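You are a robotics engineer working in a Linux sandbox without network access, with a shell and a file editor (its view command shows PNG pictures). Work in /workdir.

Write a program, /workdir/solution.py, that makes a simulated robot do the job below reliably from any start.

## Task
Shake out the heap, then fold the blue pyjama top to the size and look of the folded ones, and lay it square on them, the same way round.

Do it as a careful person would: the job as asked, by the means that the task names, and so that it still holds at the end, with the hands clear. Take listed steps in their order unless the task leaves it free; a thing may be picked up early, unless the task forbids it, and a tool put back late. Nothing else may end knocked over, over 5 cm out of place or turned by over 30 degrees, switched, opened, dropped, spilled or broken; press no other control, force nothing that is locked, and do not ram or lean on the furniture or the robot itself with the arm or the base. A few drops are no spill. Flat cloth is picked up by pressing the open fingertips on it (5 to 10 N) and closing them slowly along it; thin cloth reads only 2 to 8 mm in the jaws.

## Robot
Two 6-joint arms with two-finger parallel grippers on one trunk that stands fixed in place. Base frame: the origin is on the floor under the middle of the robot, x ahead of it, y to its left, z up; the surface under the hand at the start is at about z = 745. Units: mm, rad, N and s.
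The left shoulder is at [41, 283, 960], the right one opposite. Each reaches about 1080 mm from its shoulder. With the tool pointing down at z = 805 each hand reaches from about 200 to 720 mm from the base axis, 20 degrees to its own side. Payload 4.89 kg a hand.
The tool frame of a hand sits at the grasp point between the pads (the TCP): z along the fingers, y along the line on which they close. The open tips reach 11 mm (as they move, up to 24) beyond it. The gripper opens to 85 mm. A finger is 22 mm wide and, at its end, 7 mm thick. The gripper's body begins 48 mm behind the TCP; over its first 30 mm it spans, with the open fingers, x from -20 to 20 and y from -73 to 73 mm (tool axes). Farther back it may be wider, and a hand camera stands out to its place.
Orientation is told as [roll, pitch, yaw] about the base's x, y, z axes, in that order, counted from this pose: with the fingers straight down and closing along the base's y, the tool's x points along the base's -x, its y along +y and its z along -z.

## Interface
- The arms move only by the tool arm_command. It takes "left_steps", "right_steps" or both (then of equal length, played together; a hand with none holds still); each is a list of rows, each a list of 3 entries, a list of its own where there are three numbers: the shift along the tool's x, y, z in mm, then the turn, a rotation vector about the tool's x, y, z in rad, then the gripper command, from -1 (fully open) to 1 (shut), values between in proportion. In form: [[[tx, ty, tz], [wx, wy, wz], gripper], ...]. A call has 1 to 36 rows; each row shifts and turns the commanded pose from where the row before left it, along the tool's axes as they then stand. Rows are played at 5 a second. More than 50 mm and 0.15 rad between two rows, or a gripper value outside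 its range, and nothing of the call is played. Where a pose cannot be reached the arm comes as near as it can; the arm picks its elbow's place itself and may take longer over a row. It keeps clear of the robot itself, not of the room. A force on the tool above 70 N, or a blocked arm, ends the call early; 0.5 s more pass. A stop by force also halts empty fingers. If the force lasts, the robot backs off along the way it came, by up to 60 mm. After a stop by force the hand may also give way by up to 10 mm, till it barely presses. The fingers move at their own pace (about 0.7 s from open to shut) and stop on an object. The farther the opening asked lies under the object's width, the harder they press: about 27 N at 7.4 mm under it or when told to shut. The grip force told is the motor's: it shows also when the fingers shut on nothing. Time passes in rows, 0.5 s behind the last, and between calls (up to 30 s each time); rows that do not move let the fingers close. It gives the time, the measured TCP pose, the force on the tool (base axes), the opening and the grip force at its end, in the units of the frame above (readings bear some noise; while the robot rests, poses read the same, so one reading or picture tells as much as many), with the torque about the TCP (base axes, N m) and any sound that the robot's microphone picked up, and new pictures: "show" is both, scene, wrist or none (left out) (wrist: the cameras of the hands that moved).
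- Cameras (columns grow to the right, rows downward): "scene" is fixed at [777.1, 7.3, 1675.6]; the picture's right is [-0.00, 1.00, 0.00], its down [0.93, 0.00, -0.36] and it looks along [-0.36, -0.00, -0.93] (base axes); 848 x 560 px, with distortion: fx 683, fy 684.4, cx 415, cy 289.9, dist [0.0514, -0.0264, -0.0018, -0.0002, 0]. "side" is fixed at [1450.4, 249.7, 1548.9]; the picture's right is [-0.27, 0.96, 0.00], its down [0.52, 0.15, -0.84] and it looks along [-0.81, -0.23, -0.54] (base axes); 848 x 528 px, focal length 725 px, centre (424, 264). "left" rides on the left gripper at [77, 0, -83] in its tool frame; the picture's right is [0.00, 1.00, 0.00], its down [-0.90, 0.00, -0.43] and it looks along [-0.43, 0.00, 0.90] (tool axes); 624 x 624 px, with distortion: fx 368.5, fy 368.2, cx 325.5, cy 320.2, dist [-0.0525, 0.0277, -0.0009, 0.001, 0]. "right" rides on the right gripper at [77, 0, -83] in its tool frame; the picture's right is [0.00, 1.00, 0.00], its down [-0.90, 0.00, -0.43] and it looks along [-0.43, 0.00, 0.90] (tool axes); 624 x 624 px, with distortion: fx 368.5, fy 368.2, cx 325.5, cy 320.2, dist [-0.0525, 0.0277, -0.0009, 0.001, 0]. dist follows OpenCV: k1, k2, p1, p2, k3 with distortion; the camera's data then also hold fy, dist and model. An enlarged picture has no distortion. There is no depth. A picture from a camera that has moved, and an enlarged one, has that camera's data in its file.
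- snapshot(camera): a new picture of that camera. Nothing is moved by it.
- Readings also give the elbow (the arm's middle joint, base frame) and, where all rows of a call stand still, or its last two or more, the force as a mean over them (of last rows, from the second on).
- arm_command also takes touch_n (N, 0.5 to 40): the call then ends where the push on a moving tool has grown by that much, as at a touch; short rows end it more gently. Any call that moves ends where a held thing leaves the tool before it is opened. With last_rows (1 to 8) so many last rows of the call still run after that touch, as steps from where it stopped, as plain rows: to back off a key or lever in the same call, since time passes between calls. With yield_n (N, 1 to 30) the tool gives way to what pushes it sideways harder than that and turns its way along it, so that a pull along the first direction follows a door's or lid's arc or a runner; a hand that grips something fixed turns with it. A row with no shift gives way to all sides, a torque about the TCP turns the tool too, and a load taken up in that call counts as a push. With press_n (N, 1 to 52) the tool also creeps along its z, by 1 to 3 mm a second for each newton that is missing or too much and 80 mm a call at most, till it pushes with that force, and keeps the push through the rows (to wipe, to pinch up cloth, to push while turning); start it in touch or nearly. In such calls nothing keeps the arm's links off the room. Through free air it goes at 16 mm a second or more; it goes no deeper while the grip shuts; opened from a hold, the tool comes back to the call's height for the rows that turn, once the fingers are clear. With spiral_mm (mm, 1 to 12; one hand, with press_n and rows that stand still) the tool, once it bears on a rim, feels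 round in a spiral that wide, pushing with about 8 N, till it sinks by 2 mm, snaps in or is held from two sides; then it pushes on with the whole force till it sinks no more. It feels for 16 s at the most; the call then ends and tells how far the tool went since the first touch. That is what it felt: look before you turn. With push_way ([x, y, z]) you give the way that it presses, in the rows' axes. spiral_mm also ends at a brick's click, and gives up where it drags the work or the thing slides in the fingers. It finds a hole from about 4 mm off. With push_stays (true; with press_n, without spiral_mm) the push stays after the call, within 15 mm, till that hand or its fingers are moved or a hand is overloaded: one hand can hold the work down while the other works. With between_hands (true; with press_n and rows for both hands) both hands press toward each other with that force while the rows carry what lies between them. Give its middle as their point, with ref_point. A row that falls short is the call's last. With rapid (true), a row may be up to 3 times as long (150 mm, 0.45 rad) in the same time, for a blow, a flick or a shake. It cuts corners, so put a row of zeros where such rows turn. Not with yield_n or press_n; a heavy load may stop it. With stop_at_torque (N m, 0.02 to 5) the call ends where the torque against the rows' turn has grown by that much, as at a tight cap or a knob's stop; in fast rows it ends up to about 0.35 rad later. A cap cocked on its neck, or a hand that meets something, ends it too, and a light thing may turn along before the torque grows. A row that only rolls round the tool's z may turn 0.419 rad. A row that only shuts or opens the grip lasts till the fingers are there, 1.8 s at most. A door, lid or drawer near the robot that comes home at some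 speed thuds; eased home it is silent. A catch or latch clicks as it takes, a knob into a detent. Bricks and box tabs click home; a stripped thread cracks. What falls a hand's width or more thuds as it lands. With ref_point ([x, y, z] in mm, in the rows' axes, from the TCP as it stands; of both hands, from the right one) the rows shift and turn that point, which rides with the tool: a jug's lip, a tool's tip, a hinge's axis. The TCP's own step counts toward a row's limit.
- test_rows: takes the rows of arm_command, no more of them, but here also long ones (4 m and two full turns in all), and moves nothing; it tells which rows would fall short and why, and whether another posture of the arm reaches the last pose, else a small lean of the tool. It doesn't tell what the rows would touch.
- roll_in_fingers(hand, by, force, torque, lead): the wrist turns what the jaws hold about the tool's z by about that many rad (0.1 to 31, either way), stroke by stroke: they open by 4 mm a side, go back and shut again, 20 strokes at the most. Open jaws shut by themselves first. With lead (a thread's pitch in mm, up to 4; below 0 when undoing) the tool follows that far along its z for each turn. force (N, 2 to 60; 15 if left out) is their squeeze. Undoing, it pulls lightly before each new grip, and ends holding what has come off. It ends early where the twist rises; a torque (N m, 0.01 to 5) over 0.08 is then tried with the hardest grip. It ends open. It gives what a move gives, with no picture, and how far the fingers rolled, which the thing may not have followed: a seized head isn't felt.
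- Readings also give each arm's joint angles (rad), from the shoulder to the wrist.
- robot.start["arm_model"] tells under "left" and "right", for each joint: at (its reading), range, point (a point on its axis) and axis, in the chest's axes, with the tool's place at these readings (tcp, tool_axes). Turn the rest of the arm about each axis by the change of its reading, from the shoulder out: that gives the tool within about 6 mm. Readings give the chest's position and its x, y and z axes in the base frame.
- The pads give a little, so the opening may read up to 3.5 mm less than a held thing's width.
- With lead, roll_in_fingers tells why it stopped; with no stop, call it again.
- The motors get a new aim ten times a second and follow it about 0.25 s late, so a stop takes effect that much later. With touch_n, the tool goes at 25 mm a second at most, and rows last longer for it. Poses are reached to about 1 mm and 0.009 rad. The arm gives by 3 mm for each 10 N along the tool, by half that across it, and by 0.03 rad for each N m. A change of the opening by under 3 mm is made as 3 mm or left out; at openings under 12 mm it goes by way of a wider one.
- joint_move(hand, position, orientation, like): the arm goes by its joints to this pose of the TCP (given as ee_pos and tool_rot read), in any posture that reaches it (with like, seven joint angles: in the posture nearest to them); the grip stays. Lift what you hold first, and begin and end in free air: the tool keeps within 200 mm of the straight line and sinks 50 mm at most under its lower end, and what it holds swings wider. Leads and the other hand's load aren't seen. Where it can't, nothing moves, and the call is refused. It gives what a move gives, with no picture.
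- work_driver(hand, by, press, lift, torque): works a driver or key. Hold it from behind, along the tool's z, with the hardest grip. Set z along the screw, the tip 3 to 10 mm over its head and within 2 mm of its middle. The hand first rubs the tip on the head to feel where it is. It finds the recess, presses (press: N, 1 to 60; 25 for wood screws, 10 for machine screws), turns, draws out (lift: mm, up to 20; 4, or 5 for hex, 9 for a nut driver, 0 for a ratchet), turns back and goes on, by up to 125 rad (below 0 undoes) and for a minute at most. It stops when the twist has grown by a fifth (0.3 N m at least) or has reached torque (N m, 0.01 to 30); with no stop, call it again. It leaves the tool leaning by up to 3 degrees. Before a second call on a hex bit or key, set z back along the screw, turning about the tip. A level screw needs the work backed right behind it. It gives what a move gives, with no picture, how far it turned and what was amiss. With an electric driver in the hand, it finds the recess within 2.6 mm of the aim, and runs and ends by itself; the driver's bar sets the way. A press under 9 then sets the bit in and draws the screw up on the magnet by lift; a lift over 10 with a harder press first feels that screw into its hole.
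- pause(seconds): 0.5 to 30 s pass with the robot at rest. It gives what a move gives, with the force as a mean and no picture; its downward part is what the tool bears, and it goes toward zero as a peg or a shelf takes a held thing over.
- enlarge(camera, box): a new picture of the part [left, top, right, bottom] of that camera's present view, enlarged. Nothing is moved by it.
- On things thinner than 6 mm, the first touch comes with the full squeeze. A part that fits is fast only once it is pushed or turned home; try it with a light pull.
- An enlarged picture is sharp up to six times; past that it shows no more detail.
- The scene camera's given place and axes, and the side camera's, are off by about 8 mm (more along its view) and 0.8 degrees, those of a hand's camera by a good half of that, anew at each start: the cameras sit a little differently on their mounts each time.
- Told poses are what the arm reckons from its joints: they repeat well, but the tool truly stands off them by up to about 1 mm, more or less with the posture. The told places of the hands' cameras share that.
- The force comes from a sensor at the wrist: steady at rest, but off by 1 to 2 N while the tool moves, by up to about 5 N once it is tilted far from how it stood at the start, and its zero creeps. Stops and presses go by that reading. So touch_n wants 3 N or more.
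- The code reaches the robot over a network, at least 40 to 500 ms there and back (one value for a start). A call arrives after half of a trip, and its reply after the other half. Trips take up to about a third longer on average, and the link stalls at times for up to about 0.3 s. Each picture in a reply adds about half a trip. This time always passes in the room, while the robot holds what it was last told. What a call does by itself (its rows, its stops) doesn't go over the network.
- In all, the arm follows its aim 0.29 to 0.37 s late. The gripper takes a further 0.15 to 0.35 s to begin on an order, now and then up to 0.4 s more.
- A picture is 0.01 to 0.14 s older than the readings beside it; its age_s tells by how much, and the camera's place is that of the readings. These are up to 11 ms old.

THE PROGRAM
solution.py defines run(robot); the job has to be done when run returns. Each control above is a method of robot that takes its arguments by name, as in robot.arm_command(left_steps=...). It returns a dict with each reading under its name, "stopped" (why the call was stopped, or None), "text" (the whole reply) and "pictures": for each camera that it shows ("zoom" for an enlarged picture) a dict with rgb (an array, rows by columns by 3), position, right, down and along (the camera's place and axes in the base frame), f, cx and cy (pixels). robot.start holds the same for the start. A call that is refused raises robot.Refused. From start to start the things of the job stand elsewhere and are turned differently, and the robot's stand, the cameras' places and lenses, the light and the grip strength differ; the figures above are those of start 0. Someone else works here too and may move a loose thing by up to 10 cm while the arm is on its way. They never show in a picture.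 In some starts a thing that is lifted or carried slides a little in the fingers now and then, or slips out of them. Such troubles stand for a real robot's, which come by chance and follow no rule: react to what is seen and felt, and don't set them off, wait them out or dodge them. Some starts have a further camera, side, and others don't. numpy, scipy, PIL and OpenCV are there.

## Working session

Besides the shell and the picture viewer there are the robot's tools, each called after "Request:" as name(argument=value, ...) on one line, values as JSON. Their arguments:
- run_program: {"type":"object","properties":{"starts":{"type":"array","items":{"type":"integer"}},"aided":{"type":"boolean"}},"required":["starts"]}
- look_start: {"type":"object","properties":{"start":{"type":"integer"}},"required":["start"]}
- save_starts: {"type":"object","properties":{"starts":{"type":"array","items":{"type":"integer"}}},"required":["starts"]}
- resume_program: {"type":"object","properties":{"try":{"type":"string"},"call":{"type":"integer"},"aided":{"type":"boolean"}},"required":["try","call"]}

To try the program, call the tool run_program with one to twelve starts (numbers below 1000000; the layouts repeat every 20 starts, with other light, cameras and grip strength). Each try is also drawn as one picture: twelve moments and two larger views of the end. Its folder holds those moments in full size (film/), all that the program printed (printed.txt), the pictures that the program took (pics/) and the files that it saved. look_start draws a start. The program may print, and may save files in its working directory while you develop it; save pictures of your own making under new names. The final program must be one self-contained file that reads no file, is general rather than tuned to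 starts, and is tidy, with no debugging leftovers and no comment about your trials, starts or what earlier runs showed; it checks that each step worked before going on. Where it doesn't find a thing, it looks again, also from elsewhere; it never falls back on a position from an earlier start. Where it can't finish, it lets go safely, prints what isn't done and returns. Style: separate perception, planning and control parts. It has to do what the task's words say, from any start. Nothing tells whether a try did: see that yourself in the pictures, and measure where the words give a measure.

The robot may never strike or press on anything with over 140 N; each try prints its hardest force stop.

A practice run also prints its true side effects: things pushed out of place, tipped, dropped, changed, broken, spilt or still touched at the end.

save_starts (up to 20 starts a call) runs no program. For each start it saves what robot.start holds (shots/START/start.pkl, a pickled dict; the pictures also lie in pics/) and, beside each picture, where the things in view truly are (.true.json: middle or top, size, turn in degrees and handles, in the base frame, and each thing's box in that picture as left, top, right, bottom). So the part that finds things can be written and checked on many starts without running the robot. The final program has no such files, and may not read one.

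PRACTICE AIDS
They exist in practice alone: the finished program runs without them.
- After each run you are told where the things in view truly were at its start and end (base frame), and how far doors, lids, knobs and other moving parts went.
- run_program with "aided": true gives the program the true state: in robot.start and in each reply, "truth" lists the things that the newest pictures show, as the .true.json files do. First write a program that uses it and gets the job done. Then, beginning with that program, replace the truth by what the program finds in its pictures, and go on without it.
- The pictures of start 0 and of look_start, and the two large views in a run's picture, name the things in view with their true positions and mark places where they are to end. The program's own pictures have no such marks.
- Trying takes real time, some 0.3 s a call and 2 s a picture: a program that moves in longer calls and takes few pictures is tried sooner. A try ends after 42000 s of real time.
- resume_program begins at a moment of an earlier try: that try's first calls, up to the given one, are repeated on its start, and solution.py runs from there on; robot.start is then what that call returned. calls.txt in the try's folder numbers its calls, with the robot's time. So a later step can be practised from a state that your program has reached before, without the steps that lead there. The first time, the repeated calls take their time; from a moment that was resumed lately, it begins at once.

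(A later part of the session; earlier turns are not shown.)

```bash
cd /workdir; cat src/10_base.py src/20_see.py src/22_find.py
```

```text
"""Shake out a pyjama top, fold it and lay it on the pile of folded ones.

Lengths are in mm and angles in degrees, in the robot's base frame.
"""
from dataclasses import dataclass, field, replace
from functools import cached_property, partial
from itertools import islice, permutations, product

import cv2
import numpy as np
from scipy import ndimage
from scipy.spatial.transform import Rotation

HANDS = ("left", "right")
SIDE = {"left": 1, "right": -1}
OTHER = {"left": "right", "right": "left"}
UP = np.array([0.0, 0.0, 1.0])
TABLE_Z = 745.0


class Setback(Exception):
    """A step did not work out; the garment has to be looked at anew."""


def heading(angle):
    """The level unit vector (x, y) at an azimuth."""
    angle = np.radians(angle)
    return np.stack([np.cos(angle), np.sin(angle)], -1)


def azimuth(vector):
    vector = np.asarray(vector)
    return np.degrees(np.arctan2(vector[..., 1], vector[..., 0]))


def wrap(angle, period=360.0):
    return (angle + period / 2) % period - period / 2


def length(vector):
    return np.linalg.norm(vector, axis=-1)


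def at_height(xy, z):
    xy = np.asarray(xy, float)[..., :2]
    return np.concatenate([xy, np.broadcast_to(z, xy.shape[:-1])[..., None]], -1)


@dataclass
class Frame:
    """A point on the table and an azimuth; on a garment that runs from the collar downward."""
    origin: np.ndarray
    axis: float

    def local(self, xy):
        offset = np.asarray(xy)[..., :2] - self.origin
        return np.stack([offset @ heading(self.axis), offset @ heading(self.axis + 90)], -1)

    def point(self, along, across):
        return (self.origin + np.multiply.outer(along, heading(self.axis))
                + np.multiply.outer(across, heading(self.axis + 90)))


@dataclass
class Box(Frame):
    """A rectangle round its origin."""
    length: float
    width: float
    top: float = TABLE_Z

    def corners(self, margin=0.0):
        return np.array([self.point(a * (self.length / 2 + margin), b * (self.width / 2 + margin))
                         for a, b in ((-1, -1), (-1, 1), (1, 1), (1, -1))])

    def distance(self, xy):
        """Distance from the outline, below zero inside."""
        excess = np.abs(self.local(xy)) - [self.length / 2, self.width / 2]
        return length(np.maximum(excess, 0)) + np.minimum(excess.max(-1), 0)


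# ---------------------------------------------------------------------------
# Perception: pictures redrawn as seen from above
# ---------------------------------------------------------------------------

CLOTH_Z = TABLE_Z + 6
FINGER_SLOPE = 0.08         # below this line of sight a hand camera may see its own fingers


def project(picture, points):
    """Columns and rows of points in a picture, and their slope below its axis."""
    offset = np.asarray(points, float) - picture["position"]
    depth = np.maximum(offset @ picture["along"], 1e-3)
    x, y = (np.clip(offset @ picture[axis] / depth, -1.5, 1.5) for axis in ("right", "down"))
    k1, k2, p1, p2, k3 = np.zeros(5) if picture.get("dist") is None else picture["dist"]
    r2 = x * x + y * y
    gain = 1 + r2 * (k1 + r2 * (k2 + r2 * k3))
    return (picture["cx"] + picture["f"] * (x * gain + 2 * p1 * x * y + p2 * (r2 + 2 * x * x)),
            picture["cy"] + picture.get("fy", picture["f"]) * (y * gain + p1 * (r2 + 2 * y * y) + 2 * p2 * x * y), y)


def shifted(picture, offset):
    """The picture with its camera's place moved along the picture's right and down."""
    return {**picture, "position": picture["position"] + offset @ np.array([picture["right"], picture["down"]])}


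def blur(layer, sigma):
    return cv2.GaussianBlur(layer.astype(np.float32), (0, 0), sigma)


def disc(radius):
    return cv2.getStructuringElement(cv2.MORPH_ELLIPSE, (2 * int(radius) + 1,) * 2)


def grown(mask, radius):
    return cv2.dilate(mask.astype(np.uint8), disc(radius)) > 0


def opened(mask, radius):
    return cv2.morphologyEx(mask.astype(np.uint8), cv2.MORPH_OPEN, disc(radius)) > 0


def pieces(mask, least):
    """The connected parts of a mask with at least so many cells, the largest first."""
    count, labels, stats, _ = cv2.connectedComponentsWithStats(mask.astype(np.uint8))
    areas = stats[:, cv2.CC_STAT_AREA]
    return [labels == i for i in sorted(range(1, count), key=lambda i: -areas[i]) if areas[i] >= least]


class TopView:
    """A hand camera's picture on a level square grid; rows run along x and columns along y."""

    def __init__(self, picture, centre, radius, z, step=1.0):
        self.picture, self.z, self.step = picture, z, step
        self.corner = np.asarray(centre[:2], float) - radius
        self.grid = self.corner + step * np.indices((int(2 * radius / step),) * 2).transpose(1, 2, 0)
        rgb = np.asarray(picture["rgb"], np.float32)
        columns, rows, slope = project(picture, at_height(self.grid, z))
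        self.pixels = columns.astype(np.float32), rows.astype(np.float32)
        self.seen = ((columns > 1) & (rows > 1) & (columns < rgb.shape[1] - 2) & (rows < rgb.shape[0] - 2)
                     & (slope < FINGER_SLOPE))
        self.shade = self.redraw(np.log(rgb.sum(-1) + 20))
        red, green, blue = self.redraw(blur(rgb, 0.8)).transpose(2, 0, 1)
        total = red + green + blue + 20
        self.tint = (blue - (red + green) / 2) / total
        pale = self.seen & (np.abs(self.tint) < 0.08)
        if pale.any():
            self.tint -= np.median(self.tint[pale & (total >= np.median(total[pale]))])
        self.blue = self.seen & (self.tint > 0.075) & (blue - green > 0.3 * (blue - red)) & (total > 70)
        self.yellow = self.seen & (self.tint < -0.075)
        self.washed_out = blue > 250
        self.light = self.seen & ~self.blue & (self.shade > np.median(self.shade[self.blue]) if self.blue.any() else False)

    def redraw(self, layer):
        return cv2.remap(layer, *self.pixels, cv2.INTER_LINEAR, borderMode=cv2.BORDER_REPLICATE)

    @cached_property
    def curvature(self):
        smooth = blur(self.shade, 1.2)
        return [blur(cv2.Sobel(smooth, -1, *order) / 4, 1.0) for order in ((0, 2), (1, 1), (2, 0))]

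    def line_strength(self, points, normals):
        """From 0 to 1: how plainly a thin dark line, square to the normals, runs through the points."""
        xx, xy, yy = (self.sample(layer, points) for layer in self.curvature)
        x, y = normals[..., 0], normals[..., 1]
        across = xx * x * x + 2 * xy * x * y + yy * y * y
        return np.clip((across - np.abs(xx + yy - across) - 0.002) / 0.012, 0, 1)

    def sample(self, layer, points):
        cells = (np.asarray(points)[..., :2] - self.corner) / self.step
        return ndimage.map_coordinates(np.asarray(layer, np.float32), np.moveaxis(cells, -1, 0), order=1)

    def middle(self, mask):
        return self.grid[mask].mean(0)

    def area(self, mask):
        return float(mask.sum()) * self.step ** 2

    def cloth(self):
        """Blue cloth together with the print on it."""
        blue = opened(self.blue, 2 / self.step)
        bays = cv2.morphologyEx(blue.astype(np.uint8), cv2.MORPH_CLOSE, disc(24 / self.step)) > 0
        joined = cv2.morphologyEx((blue | (bays & self.yellow)).astype(np.uint8), cv2.MORPH_CLOSE, disc(2 / self.step))
        return ndimage.binary_fill_holes(joined)

    def hidden_by(self, box, margin):
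        """The cells that a block standing on the table covers in this picture."""
        camera = self.picture["position"]
        corners = np.concatenate([at_height(box.corners(margin), z) for z in (TABLE_Z, box.top)])
        shadow = camera + (corners - camera) * ((camera[2] - self.z) / (camera[2] - corners[:, 2:]))
        cells = np.round((shadow[:, :2] - self.corner) / self.step).astype(np.int32)[:, ::-1]
        return cv2.fillConvexPoly(np.zeros(self.seen.shape, np.uint8), cv2.convexHull(cells.copy()), 1) > 0


# ---------------------------------------------------------------------------
# Perception: the table, the pile and what else lies there
# ---------------------------------------------------------------------------

ROOM_CENTRE, ROOM_RADIUS = np.array([720.0, 0.0]), 700.0
MOON_AREA = 1000.0          # the least that the printed moon covers


def room_view(picture, z):
    return TopView(picture, ROOM_CENTRE, ROOM_RADIUS, z, 2.5)


def usable_cameras(pictures):
    """The two cameras to go by, given pairs of their pictures; one that shows the cloth far better serves as both."""
    views = [room_view(picture, CLOTH_Z) for picture in pictures]
    areas = sum(np.array([view.area(view.blue & ~view.washed_out & left.seen & right.seen) for view in (left, right)])
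                for left, right in zip(views[::2], views[1::2]))
    return (HANDS[areas.argmax()],) * 2 if areas.min() < 0.6 * areas.max() - 5000 else HANDS


def best_run(values):
    """The slice with the greatest sum."""
    sums = np.r_[0, np.cumsum(values)]
    stop = int(np.argmax(sums - np.minimum.accumulate(sums)))
    return slice(int(np.argmin(sums[:stop + 1])), stop)


def best_rectangle(view, votes, centre, axes, radius, step):
    """The rectangle near the centre that takes in the greatest sum of votes, or None."""
    offsets = np.arange(-radius, radius + 1, step)
    best = 0, None
    for axis in axes:
        grid = Frame(centre, axis).point(offsets[:, None], offsets)
        turned = view.sample(votes, grid)
        rows = columns = slice(int(0.4 * len(offsets)), int(0.6 * len(offsets)))
        for _ in range(3):
            rows = best_run(turned[:, columns].sum(1))
            columns = best_run(turned[rows].sum(0))
        if turned[rows, columns].sum() > best[0]:
            size = step * len(offsets[rows]), step * len(offsets[columns])
            best = turned[rows, columns].sum(), Box(grid[rows, columns].mean((0, 1)), axis, *size)
    return best[1]


def table_top(view):
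    """The smooth, pale surface that the cloth lies on."""
    shade = np.log(np.asarray(view.picture["rgb"], np.float32) + 8)
    slope = view.redraw(np.maximum(np.hypot(*np.gradient(blur(shade, 1.2), axis=(0, 1))).max(-1),
                                   3.5 * np.hypot(*np.gradient(blur(shade[..., 0] - shade[..., 2], 2.0)))))
    cloth = view.cloth()
    around = grown(cloth, 60 / view.step) & ~grown(cloth, 25 / view.step) & view.seen
    reference = around if around.any() else view.seen
    brightness = view.shade - np.median(view.shade[reference])
    plain = (slope < 0.028) & view.seen & ((np.abs(view.tint) < 0.035) & (brightness > -0.7) | (brightness > -0.1))
    parts = pieces(opened(plain, 8 / view.step), 4000 / view.step ** 2)
    top = grown(cloth, 15 / view.step)
    for part in [part for part in parts if (part & around).sum() > 0.12 * around.sum()] or parts[:1]:
        top |= grown(part, 5 / view.step)
    return top


def find_table(pictures):
    views = [room_view(picture, TABLE_Z) for picture in pictures]
    votes = sum(np.where(table_top(view), 1.0, -1.0) * view.seen for view in views)
    return best_rectangle(views[0], np.clip(votes, -1, 1) - 0.02, ROOM_CENTRE, np.arange(0, 90, 1.5), 800, 6.0)


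def print_marks(view, mask):
    """The middles and areas of the marks printed on a piece of cloth, the largest first."""
    marks = pieces(opened(mask & view.light, 1 / view.step), 25 / view.step ** 2)
    return [(view.middle(mark), view.area(mark)) for mark in marks]


def print_axis(marks):
    """From the collar downward, as the moon and its stars tell; None if they don't show."""
    if not marks or marks[0][1] < MOON_AREA:
        return None
    stars = [(point, area) for point, area in marks[1:] if length(point - marks[0][0]) < 110]
    if len(stars) < 2:
        return None
    points, areas = map(np.array, zip(*stars))
    return float(azimuth(np.average(points, 0, areas) - marks[0][0])) - 90


def sight_moons(pictures, z):
    """Where whole moons show on blue cloth, the largest first."""
    views = [room_view(picture, z) for picture in pictures]
    moons = []
    for point, area in sorted((mark for view in views for mark in print_marks(view, view.cloth())), key=lambda m: -m[1]):
        if area > MOON_AREA and all(length(point - moon) > 60 for moon in moons):
            moons.append(point)
    return moons


def triangulate_moon(views, place, z):
    """The moon near a place, and how far each hand's camera sits off its told place; None if they can't be told.

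    Each view is a pair of pictures, the left hand's and the right hand's, and one has to be turned against the others.
    """
    rows, values = [0.1 * np.eye(7)[3:]], [np.zeros(4)]
    for pictures in views:
        for own, picture in zip(np.eye(2), pictures):
            view = TopView(picture, place, 150, z)
            marks = print_marks(view, view.cloth())
            if not marks or marks[0][1] < MOON_AREA:
                return None
            ray = at_height(marks[0][0], z) - picture["position"]
            across = np.eye(3) - np.outer(ray, ray) / (ray @ ray)
            rows.append(across @ np.c_[np.eye(3), -np.kron(own, np.c_[picture["right"], picture["down"]])])
            values.append(across @ picture["position"])
    solution, misfit = np.linalg.lstsq(np.concatenate(rows), np.concatenate(values), rcond=None)[:2]
    return (solution[:3], solution[3:].reshape(2, 2)) if misfit[0] < 60 else None


def common_mask(views, masks, landmarks):
    """What all masks share once they are shifted so that they agree about a landmark."""
    return np.all([view.sample(mask, view.grid + landmark - np.mean(landmarks, axis=0)) > 0.5
                   for view, mask, landmark in zip(views, masks, landmarks)], axis=0)


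def out_to_edges(box, view, mask):
    """The box, with each side moved out to where the mask reaches beyond it."""
    reaches = []
    for turn, depth, breadth in ((0, box.length, box.width), (90, box.width, box.length)) * 2:
        side = Frame(box.origin, box.axis + turn + 180 * (len(reaches) // 2))
        steps = depth / 2 + np.arange(-12.0, 30.0)
        inside = view.sample(mask, side.point(steps[:, None], np.linspace(-0.45, 0.45, 41) * breadth)) > 0.5
        ends = steps[inside.argmin(0)][~inside.all(0)]
        reaches.append(np.percentile(ends, 90) if len(ends) else depth / 2)
    far, left, near, right = reaches
    return Box(box.point((far - near) / 2, (left - right) / 2), wrap(box.axis), far + near, left + right)


def measure_pile(pictures, centre, top):
    """The pile near the centre, and the share of its rim that is clear of other cloth; None if it doesn't show."""
    views = [TopView(picture, centre, 260, top) for picture in pictures]
    masks = [view.cloth() for view in views]
    marks = [print_marks(view, mask) for view, mask in zip(views, masks)]
    axes = [axis for axis in map(print_axis, marks) if axis is not None]
    moons = [one[0][0] for one in marks if one]
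    if not axes or len(moons) < 2 or length(moons[0] - moons[1]) > 35:
        return None
    mask = common_mask(views, masks, moons)
    core = best_rectangle(views[0], np.where(mask, 1.0, -2.0), moons[0], axes[0] + np.arange(-14, 14.1, 0.5), 190, 1.5)
    if core is None or not 130 < core.width < core.length < 290:
        return None
    pile = replace(out_to_edges(core, views[0], mask), top=top)
    clear = ~mask & views[0].seen & views[1].seen
    return pile, float(clear[np.abs(pile.distance(views[0].grid) - 14) < 3].mean())


def sight_garment(pictures, table, pile):
    """The points of the largest piece of loose cloth on the table, and whether all of it shows; or None."""
    views = [room_view(picture, CLOTH_Z + 10) for picture in pictures]
    loose = np.any([view.cloth() & ~view.hidden_by(pile, 12) for view in views], axis=0)
    parts = [part for part in pieces(opened(loose, 2), 600) if table.distance(views[0].middle(part)) < 60]
    if not parts:
        return None
    unseen = ~np.all([view.seen for view in views], axis=0)
    return views[0].grid[parts[0]], not (grown(parts[0], 2) & unseen).any()


def box_round(picture, points):
    """A square part of a picture that shows all of the points."""
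    columns, rows, _ = project(picture, points)
    low, high = np.array([columns.min(), rows.min()]), np.array([columns.max(), rows.max()])
    size = np.array(picture["rgb"].shape[1::-1])
    half = int(min((high - low).max() / 2 + 16, size.min() / 2))
    middle = np.clip((low + high) / 2, half, size - half).astype(int)
    return np.r_[middle - half, middle + half].tolist()
```

```bash
cd /workdir; cat src/24_garment.py src/30_motion.py
```

```text
# ---------------------------------------------------------------------------
# Perception: the garment
# ---------------------------------------------------------------------------

# The top as it lies flat, front up: down from the collar's points, and across toward the wearer's left.
FLAT_AREA = 152000.0
OPEN_ENOUGH = 0.77          # the share of that area that a top covers once it is shaken out
TOP_EDGE = np.array([(13, 0), (12, 25), (7, 40), (1, 49), (10, 58), (17, 75), (29, 100), (44, 130)], float)
ARMHOLE = np.array([(52, 128), (62, 124), (72, 122), (82, 120), (92, 119), (102, 119), (112, 121)], float)
NECKLINE = np.array([(62 - across ** 2 / 80, across) for across in range(-30, 31, 5)])
PRINT = np.array([(135, -23.5), (134, 23), (105, 43), (167, 43)])      # the moon and its three stars
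SHOULDER_SPAN, SHOULDER_EDGE = 230.0, 36.5
BODY_WIDTH, SLEEVE_SPAN = 308.0, 450.0
CONTOUR_STEP = 2.0


def mean_frame(frames):
    return Frame(np.mean([frame.origin for frame in frames], axis=0),
                 float(azimuth(sum(heading(frame.axis) for frame in frames))))


@dataclass
class Corner:
    """A part of the outline that sticks out."""
    index: int
    point: np.ndarray           # well inside its tip
    outward: float
    sharpness: float
    stitched: float             # the length of stitched edge beside it


@dataclass
class Shoulders:
    frame: Frame                # its origin lies midway between the two shoulders' edges
    face_up: bool
    misfit: float

    def belong_to(self, print_frame):
        along, across = print_frame.local(self.frame.origin)
        return abs(along - SHOULDER_EDGE) < 45 and abs(across) < 35 and abs(wrap(self.frame.axis - print_frame.axis)) < 15

    def facing(self, bar):
        """+1 if a bar from the right hand to the left one points to the wearer's left, else -1."""
        return 1 if (abs(wrap(bar - self.frame.axis - 90)) < 90) == self.face_up else -1


@dataclass
class Front:
    frame: Frame                # at the collar, as the print gives it
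    outline: np.ndarray
    neckline: float             # how plainly it shows
    wrinkles: float             # how uneven the shade on the chest is


def contour_of(view, mask):
    """Evenly spaced points round a mask, anticlockwise."""
    contours = cv2.findContours(mask.astype(np.uint8), cv2.RETR_EXTERNAL, cv2.CHAIN_APPROX_NONE)[0]
    points = view.corner + view.step * max(contours, key=len)[:, 0, ::-1]
    if cv2.contourArea(points.astype(np.float32), oriented=True) < 0:
        points = points[::-1]
    points = ndimage.gaussian_filter1d(points, 1.5, axis=0, mode="wrap")
    run = np.r_[0, np.cumsum(length(np.diff(points, axis=0)))]
    return np.stack([np.interp(np.arange(0, run[-1], CONTOUR_STEP), run, values) for values in points.T], -1)


def stitched_edge(views, contour):
    """Where a line of stitches runs a finger's width inside the outline, as at a hem or a cuff."""
    normals = heading(azimuth(ndimage.gaussian_filter1d(contour, 6, axis=0, order=1, mode="wrap")) + 90)[:, None]
    points = contour[:, None] + np.arange(10.0, 20.0)[:, None] * normals
    strength = np.max([view.line_strength(points, normals) for view in views], axis=0)
    return ndimage.uniform_filter1d(strength, 13, axis=0, mode="wrap").max(1) > 0.6


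def find_corners(view, mask, contour, stitched, radius=44.0):
    cells = view.grid[::3, ::3][mask[::3, ::3]]
    fill = cv2.filter2D(mask.astype(np.float32), -1, disc(radius) / disc(radius).sum(), borderType=cv2.BORDER_CONSTANT)
    fill = view.sample(fill, contour)
    corners = []
    for index in np.flatnonzero((fill == ndimage.minimum_filter1d(fill, 35, mode="wrap")) & (fill < 0.43)):
        tip = contour[index]
        near = cells[length(cells - tip) < 1.6 * radius]
        outward = azimuth(tip - near.mean(0))
        cap = near[((near - tip) @ heading(outward) > -30) & (length(near - tip) < radius)]
        beside = CONTOUR_STEP * stitched.take(index + np.arange(-20, 21), mode="wrap").sum()
        corners.append(Corner(int(index), cap.mean(0), float(outward), 0.5 - float(fill[index]), float(beside)))
    return corners


def find_print(view, mask):
    """The frame at the collar that the moon and stars give, or None if they don't lie smooth and whole."""
    marks = print_marks(view, mask)
    axis = print_axis(marks)
    if axis is None:
        return None
    points = np.array([point for point, _ in marks])
    frame = Frame(points[0] - Frame(np.zeros(2), axis).point(*PRINT[0]), axis)
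    gaps = length(frame.point(*PRINT.T)[:, None] - points)
    shown = gaps.min(1) < 16
    if shown.sum() < 3:
        return None
    seen, drawn = (p[:, 0] + 1j * p[:, 1] for p in (points[gaps.argmin(1)[shown]], PRINT[shown]))
    turn = np.angle(((seen - seen.mean()) * (drawn - drawn.mean()).conj()).sum())
    origin = seen.mean() - drawn.mean() * np.exp(1j * turn)
    return Frame(np.array([origin.real, origin.imag]), float(np.degrees(turn)))


def neckline_strength(view, frame):
    """From 0 to 1: how plainly the seam round the front of the collar shows where the frame has it."""
    shifts = np.array(list(product(np.arange(-10.0, 11.0), np.arange(-8.0, 9.0, 2))))[:, None]
    normals = heading(frame.axis + np.degrees(np.arctan(NECKLINE[:, 1] / 40)))
    return float(view.line_strength(frame.point(*np.moveaxis(NECKLINE + shifts, -1, 0)), normals).mean(1).max())


def wrinkle_depth(view, frame):
    """The relative ups and downs of the light on the blue of the chest, over a few millimetres."""
    plain = ~grown(~view.blue, 6)
    fine, coarse = (blur(view.shade * plain, sigma) / np.maximum(blur(plain, sigma), 1e-3) for sigma in (1.5, 5.0))
    chest = frame.point(np.arange(88.0, 181.0, 2)[:, None], np.arange(-74.0, 75.0, 2))
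    weights = (view.sample(plain, chest) > 0.9) + 1e-6
    return float(np.sqrt(np.average(view.sample(fine - coarse, chest) ** 2, weights=weights)))


def shoulder_lines(contour):
    """Stretches of the outline that have the shape of two shoulders and a collar: (misfit, frame)."""
    ahead = contour[(np.arange(len(contour))[:, None] + np.arange(170)) % len(contour)]
    far = length(ahead - contour[:, None]) >= SHOULDER_SPAN
    found = []
    for stretch, end in zip(ahead[::2], far.argmax(1)[::2]):
        if end:
            frame = Frame((stretch[0] + stretch[end]) / 2, float(azimuth(stretch[end] - stretch[0])) + 90)
            along, across = frame.local(stretch[:end]).T
            drawn = np.interp(np.abs(across), *TOP_EDGE.T[::-1]) - SHOULDER_EDGE
            found.append((float(np.sqrt(np.mean((along - drawn) ** 2))), frame))
    return sorted((pair for pair in found if pair[0] < 9), key=lambda pair: pair[0])


def find_shoulders(view, mask, worst_misfit):
    """The shoulders, if they lie flat with the collar between them and an armhole seam on each side."""
    shifts = np.arange(-14.0, 15.0)[:, None]
    best = None
    for misfit, frame in shoulder_lines(contour_of(view, mask))[:40]:
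        sideways, downward = heading(frame.axis + 90), heading(frame.axis)
        seams = [view.line_strength(frame.point(ARMHOLE[:, 0] - SHOULDER_EDGE, side * (ARMHOLE[:, 1] + shifts)), sideways)
                 for side in (1, -1)]
        seams = [ndimage.maximum_filter1d(seam, 5, axis=0).mean(1).max() for seam in seams]
        collar = view.line_strength(frame.point(np.arange(20.0, 42.0)[:, None] - SHOULDER_EDGE, np.arange(-24, 25, 6.0)), downward)
        collar = ndimage.maximum_filter1d(collar, 5, axis=0).mean(1).max()
        chest = view.sample(mask, frame.point(np.arange(20, 141, 20.0)[:, None], np.arange(-110, 111, 20.0))).mean()
        misfit += 5 * (2 - sum(seams)) + 4 * (1 - collar) + 40 * (1 - chest)
        if misfit < worst_misfit and min(seams) > 0.4 and (best is None or misfit < best[0]):
            best = misfit, frame
    if best is None:
        return None
    misfit, frame = best
    chest = frame.point(np.arange(50, 161, 2.0)[:, None], np.arange(-70, 51, 2.0))
    return Shoulders(frame, view.sample(mask & view.light, chest).mean() > 0.04, misfit)


class Garment:
    """The top as both hand cameras see it at a height; a pile beside it is left out."""

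    def __init__(self, pictures, centre, z, pile=None):
        self.views = [TopView(picture, centre, 340, z) for picture in pictures]
        self.unknown = [~view.seen | (pile is not None and view.hidden_by(pile, 12)) for view in self.views]
        self.masks = [(pieces(opened(view.cloth() & ~unknown, 3), 1) or [np.zeros_like(unknown)])[0]
                      for view, unknown in zip(self.views, self.unknown)]
        either = self.masks[0] | self.masks[1]
        parts = pieces(either & (self.masks[0] | self.unknown[0]) & (self.masks[1] | self.unknown[1]), 2500)
        if not parts:
            raise Setback("the top isn't where it was expected")
        self.mask = parts[0]
        view = self.views[0]
        self.centre, self.openness = view.middle(self.mask), view.area(self.mask) / FLAT_AREA
        self.contour = contour_of(view, self.mask)
        self.stitched = stitched_edge(self.views, self.contour)
        self.corners = find_corners(view, self.mask, self.contour, self.stitched)

    def shoulders(self):
        worst_misfit = 11.5 if self.openness > OPEN_ENOUGH else 9.0     # stray folds can pass for seams
        found = [find_shoulders(view, mask, worst_misfit) for view, mask in zip(self.views, self.masks) if mask.any()]
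        found = [one for one in found if one and (self.front is None or one.belong_to(self.front.frame))]
        found.sort(key=lambda one: one.misfit)
        if not found:
            return None
        agreeing = [one.frame for one in found if length(one.frame.origin - found[0].frame.origin) < 25]
        return replace(found[0], frame=mean_frame(agreeing))

    @cached_property
    def front(self):
        """The front, if the print on it shows."""
        frames = list(map(find_print, self.views, self.masks))
        shown = [seen for seen in zip(self.views, self.masks, frames) if seen[2]]
        if not shown:
            return None
        views, masks, frames = zip(*shown)
        mask = common_mask(views, masks, [frame.point(*PRINT[0]) for frame in frames])
        return Front(mean_frame(frames), contour_of(views[0], mask), max(map(neckline_strength, views, frames)),
                     np.mean(list(map(wrinkle_depth, views, frames))))

    def edge_between(self, first, second):
        """Of the shorter way round between two corners: how straight it is, and its stitched length."""
        count = len(self.contour)
        start, steps = min(((a.index, (b.index - a.index) % count) for a, b in ((first, second), (second, first))),
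                           key=lambda way: way[1])
        stretch = (start + np.arange(steps + 1)) % count
        chord = length(self.contour[first.index] - self.contour[second.index])
        return chord / (CONTOUR_STEP * steps), CONTOUR_STEP * self.stitched[stretch].sum()


@dataclass
class HalfFold:
    """The top lying front up with its bottom folded under: how far down a frame its edges lie."""
    frame: Frame
    collar: float
    hem: float
    fold: float
    slope: float = 0.0

    def fold_at(self, across):
        return self.fold + self.slope * across


def measure_half_fold(garment, pinched_in_front):
    front = garment.front
    if front is None or front.neckline < 0.48:
        raise Setback("the front doesn't lie smooth on top after the first fold")
    along, across = front.frame.local(front.outline).T
    edge = (np.abs(across) < 105) & (along > PRINT[0, 0] + 15)
    if edge.sum() < 50:
        raise Setback("the fold doesn't show")
    slope, fold = np.polyfit(across[edge], along[edge], 1)
    # The side that was pinched is drawn toward the shoulders, and a bent collar straightens when the top is lifted.
    lowest_collar, front_length = (0.0, 384.0) if pinched_in_front else (-13.0, 400.0)
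    top = HalfFold(front.frame, min(along[np.abs(across) < 65].min(), lowest_collar), 2 * fold - front_length, fold, slope)
    if abs(slope) > 0.12 or np.abs(along - top.fold_at(across))[edge].max() > 12:
        raise Setback("the fold isn't straight")
    low = across[along > fold - 45]
    if min(low.max(), -low.min()) < BODY_WIDTH / 2 - 35:
        raise Setback("the top is gathered at the fold")
    if top.collar < -38 or along.min() < top.collar - 10:
        raise Setback("cloth sticks out above the collar")
    return top


# ---------------------------------------------------------------------------
# Planning: arm motions
# ---------------------------------------------------------------------------

ARM_BASE = {"left": np.array([60.0, 420.0, 960.0]), "right": np.array([60.0, -420.0, 960.0])}
UPPER_ARM, FOREARM, WRIST_OFFSET, WRIST_LINK, TOOL_LENGTH = 425.0, 392.0, 134.0, 100.0, 242.0
FINGERS_DOWN = np.diag([-1.0, 1.0, -1.0])
TIP = 22.0                  # from the TCP to where the fingertips hold cloth
ROW_SHIFT, ROW_TURN = 48.0, 0.145
LINK_RADII = np.array([50.0, 55.0, 38.0, 40.0, 40.0, 42.0, 22.0, 32.0, 16.0])
ARM_GAP = 25.0              # kept between the two arms
LEANS = np.array([(x, y) for x in range(-72, 73, 6) for y in range(-72, 73, 6)
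                  if np.hypot(x, y) <= 72], float)


@dataclass
class Aim:
    """Where a hand's fingertips are to be; the tool may lean as the reach needs it."""
    point: np.ndarray
    yaw: float
    lean: np.ndarray = field(default_factory=lambda: np.zeros(2))   # where the tips point, by how much
    level_tips: bool = False                                        # lean only about the closing line
    rigid: bool = False                                             # lean exactly as given


def tool_rotation(yaw, lean):
    lean = np.radians(np.asarray(lean, float))
    tilt = np.stack([lean[..., 1], -lean[..., 0], np.zeros(lean.shape[:-1])], -1)
    upright = Rotation.from_euler("z", yaw, degrees=True).as_matrix() @ FINGERS_DOWN
    return Rotation.from_rotvec(tilt).as_matrix() @ upright


def aim_of(tcp, rotation):
    """The aim that gives this tool pose."""
    z = rotation[:, 2]
    lean = z[:2] / max(length(z[:2]), 1e-9) * np.degrees(np.arccos(np.clip(-z[2], -1, 1)))
    spin = tool_rotation(0.0, lean).T @ rotation
    return Aim(tcp + TIP * z, -float(azimuth(spin[:, 0])), lean, rigid=True)


def pose_of(aim):
    rotation = tool_rotation(aim.yaw, aim.lean)
    return aim.point - TIP * rotation[:, 2], rotation


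class Posture:
    """The links of one arm as capsules, for any number of tool poses."""

    def __init__(self, hand, tcp, rotation):
        x, y, z = (rotation[..., i] for i in range(3))
        base, wrist = ARM_BASE[hand], tcp - TOOL_LENGTH * z
        spread = np.maximum(length((wrist - base)[..., :2]), WRIST_OFFSET + 1)
        swing = azimuth(wrist - base) + SIDE[hand] * np.degrees(np.arcsin(WRIST_OFFSET / spread))
        out, inward = at_height(heading(swing), 0.0), at_height(heading(swing - 90 * SIDE[hand]), 0.0)
        link = SIDE[hand] * np.cross(inward, z)
        link /= length(link)[..., None]
        knuckle = wrist - WRIST_LINK * link
        ahead, above = ((knuckle - base) * out).sum(-1), knuckle[..., 2] - base[2]
        self.stretch = np.hypot(ahead, above)
        cosine = (UPPER_ARM ** 2 + self.stretch ** 2 - FOREARM ** 2) / (2 * UPPER_ARM * self.stretch)
        rise = (np.arctan2(above, ahead) + np.arccos(np.clip(cosine, -1, 1)))[..., None]
        elbow = base + UPPER_ARM * (np.cos(rise) * out + np.sin(rise) * UP)
        self.roll = np.degrees(np.arctan2((np.cross(link, -x) * z).sum(-1), (link * -x).sum(-1)))
        self.ahead = ahead
        camera = tcp + 85 * x - 100 * z
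        links = [(base + 138 * inward, elbow + 138 * inward), (elbow + 27 * inward, elbow + 147 * inward),
                 (elbow + 7 * inward, knuckle - 127 * inward), (knuckle - 147 * inward, knuckle - 7 * inward),
                 (knuckle - 10 * link, knuckle + 110 * link), (wrist - 20 * z, wrist + 140 * z),
                 (tcp - 72 * z - 45 * y, tcp - 72 * z + 45 * y), (camera, camera - z),
                 (tcp - 50 * z, tcp + 8 * z)]
        self.starts = np.stack([a for a, _ in links], -2)
        self.ends = np.stack([b for _, b in links], -2)

    def workable(self, pile, slack=0.0):
        """Within the joints' range, and clear of the table and the pile."""
        points = np.concatenate([self.starts[..., 2:-1, :], self.ends[..., 2:-1, :]], -2)
        radii = np.tile(LINK_RADII[2:-1], 2)
        ground = TABLE_Z if pile is None else np.where(pile.distance(points) < radii, pile.top, TABLE_Z)
        clear = (points[..., 2] - radii - ground).min(-1) > 12 - slack
        return (clear & (self.stretch < 803 + slack) & (self.ahead > 140 - slack)
                & (np.abs(self.roll) < 163 + slack))


def arm_gap(left, right, left_index=Ellipsis, right_index=Ellipsis):
    """The least distance between the links of the two arms."""
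    p, q = left.starts[left_index][..., :, None, :], right.starts[right_index][..., None, :, :]
    u, v = left.ends[left_index][..., :, None, :] - p, right.ends[right_index][..., None, :, :] - q
    w = p - q
    uu, vv, uv, uw, vw = ((a * b).sum(-1) for a, b in ((u, u), (v, v), (u, v), (u, w), (v, w)))
    s = np.clip((uv * vw - vv * uw) / np.maximum(uu * vv - uv ** 2, 1e-6), 0, 1)
    t = np.clip((uv * s + vw) / vv, 0, 1)
    s = np.clip((uv * t - uw) / uu, 0, 1)
    gaps = length(w + s[..., None] * u - t[..., None] * v) - LINK_RADII[:, None] - LINK_RADII
    return gaps.min((-1, -2))


def choose_leans(aims, before, pile):
    """Fix both tools' leans: as near as can be to those wished for and those before."""
    options = {}
    for hand, aim in aims.items():
        if aim.rigid:
            leans = aim.lean[None]
        elif aim.level_tips:
            leans = np.arange(-40, 41, 4.0)[:, None] * heading(aim.yaw)
        else:
            leans = aim.lean + LEANS
            leans = leans[length(leans) <= 75]
        rotation = tool_rotation(aim.yaw, leans)
        posture = Posture(hand, aim.point - TIP * rotation[..., 2], rotation)
        cost = length(leans - aim.lean) ** 2
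        if before is not None:
            cost = cost + 0.25 * length(leans - before[hand].lean) ** 2
        usable = np.flatnonzero(posture.workable(pile) | aim.rigid)
        if not len(usable):
            return None
        options[hand] = leans, posture, cost, usable[np.argsort(cost[usable])]
    (_, left, left_cost, lefts), (_, right, right_cost, rights) = options["left"], options["right"]
    i, j = lefts[0], rights[0]
    if arm_gap(left, right, i, j) < ARM_GAP + 12 and len(lefts) * len(rights) > 1:
        few = [index[:120:max(1, min(len(index), 120) // 24)] for index in (lefts, rights)]
        i, j = (grid.ravel() for grid in np.meshgrid(*few))
        clear = arm_gap(left, right, i, j) >= ARM_GAP + 12
        if not clear.any():
            return None
        best = np.argmin(np.where(clear, left_cost[i] + right_cost[j], np.inf))
        i, j = i[best], j[best]
    return {hand: replace(aims[hand], lean=options[hand][0][k], rigid=True) for hand, k in zip(HANDS, (i, j))}


def blend(first, second, share):
    return {hand: Aim(first[hand].point + share * (second[hand].point - first[hand].point),
                      first[hand].yaw + share * (second[hand].yaw - first[hand].yaw),
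                      first[hand].lean + share * (second[hand].lean - first[hand].lean)) for hand in HANDS}


def connect(first, second, pile, depth=3):
    """The stations that lead from one pair of fixed aims to the next without a clash."""
    stations = [blend(first, second, share) for share in np.linspace(0, 1, 9)[1:-1]]
    postures = {hand: Posture(hand, *map(np.array, zip(*(pose_of(s[hand]) for s in stations)))) for hand in HANDS}
    moving = [hand for hand in HANDS if first[hand] is not second[hand]]
    if any(np.abs(np.diff(postures[hand].roll)).max() > 180 for hand in moving):
        return None
    if (all(postures[hand].workable(pile, slack=9).all() for hand in moving)
            and arm_gap(*postures.values()).min() >= ARM_GAP):
        return [second]
    if depth == 0:
        return None
    halfway = blend(first, second, 0.5)
    middle = choose_leans({hand: halfway[hand] if hand in moving else first[hand] for hand in HANDS}, None, pile)
    if middle is None:
        return None
    middle.update({hand: first[hand] for hand in HANDS if hand not in moving})
    head = connect(first, middle, pile, depth - 1)
    tail = head and connect(middle, second, pile, depth - 1)
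    return tail and head + tail


def plan_route(start, waypoints, pile):
    """Stations from the start through the waypoints, or None. A hand without an aim stays."""
    route = [start]
    for waypoint in waypoints:
        here = route[-1]
        there = choose_leans({**here, **waypoint}, here, pile)
        if there is None:
            return None
        for hand in HANDS:
            if hand in waypoint:
                roll = [Posture(hand, *pose_of(aim[hand])).roll for aim in (here, there)]
                turn = roll[0] - roll[1]
                there[hand].yaw = here[hand].yaw + turn + wrap(there[hand].yaw - here[hand].yaw - turn)
            else:
                there[hand] = here[hand]
        leg = connect(here, there, pile)
        if leg is None:
            return None
        route += leg
    return route


def sample_route(route, shift=ROW_SHIFT):
    """Tool poses along the route, one pair for each row."""
    fine = [route[0]] + [blend(a, b, share) for a, b in zip(route, route[1:]) for share in np.linspace(0, 1, 7)[1:]]
    effort = np.zeros(len(fine) - 1)
    for hand in HANDS:
        tcp, rotation = map(np.array, zip(*(pose_of(station[hand]) for station in fine)))
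        turn = Rotation.from_matrix(rotation[:-1].transpose(0, 2, 1) @ rotation[1:]).magnitude()
        effort = np.maximum.reduce([effort, length(np.diff(tcp, axis=0)) / shift, turn / (ROW_TURN * shift / ROW_SHIFT)])
    effort = np.r_[0, np.cumsum(effort + 1e-6)]
    poses = []
    for index in np.interp(np.linspace(0, effort[-1], int(effort[-1]) + 2)[1:], effort, np.arange(len(fine))):
        whole = min(int(index), len(fine) - 2)
        poses.append({hand: pose_of(aim) for hand, aim in blend(fine[whole], fine[whole + 1], index - whole).items()})
    return poses
```

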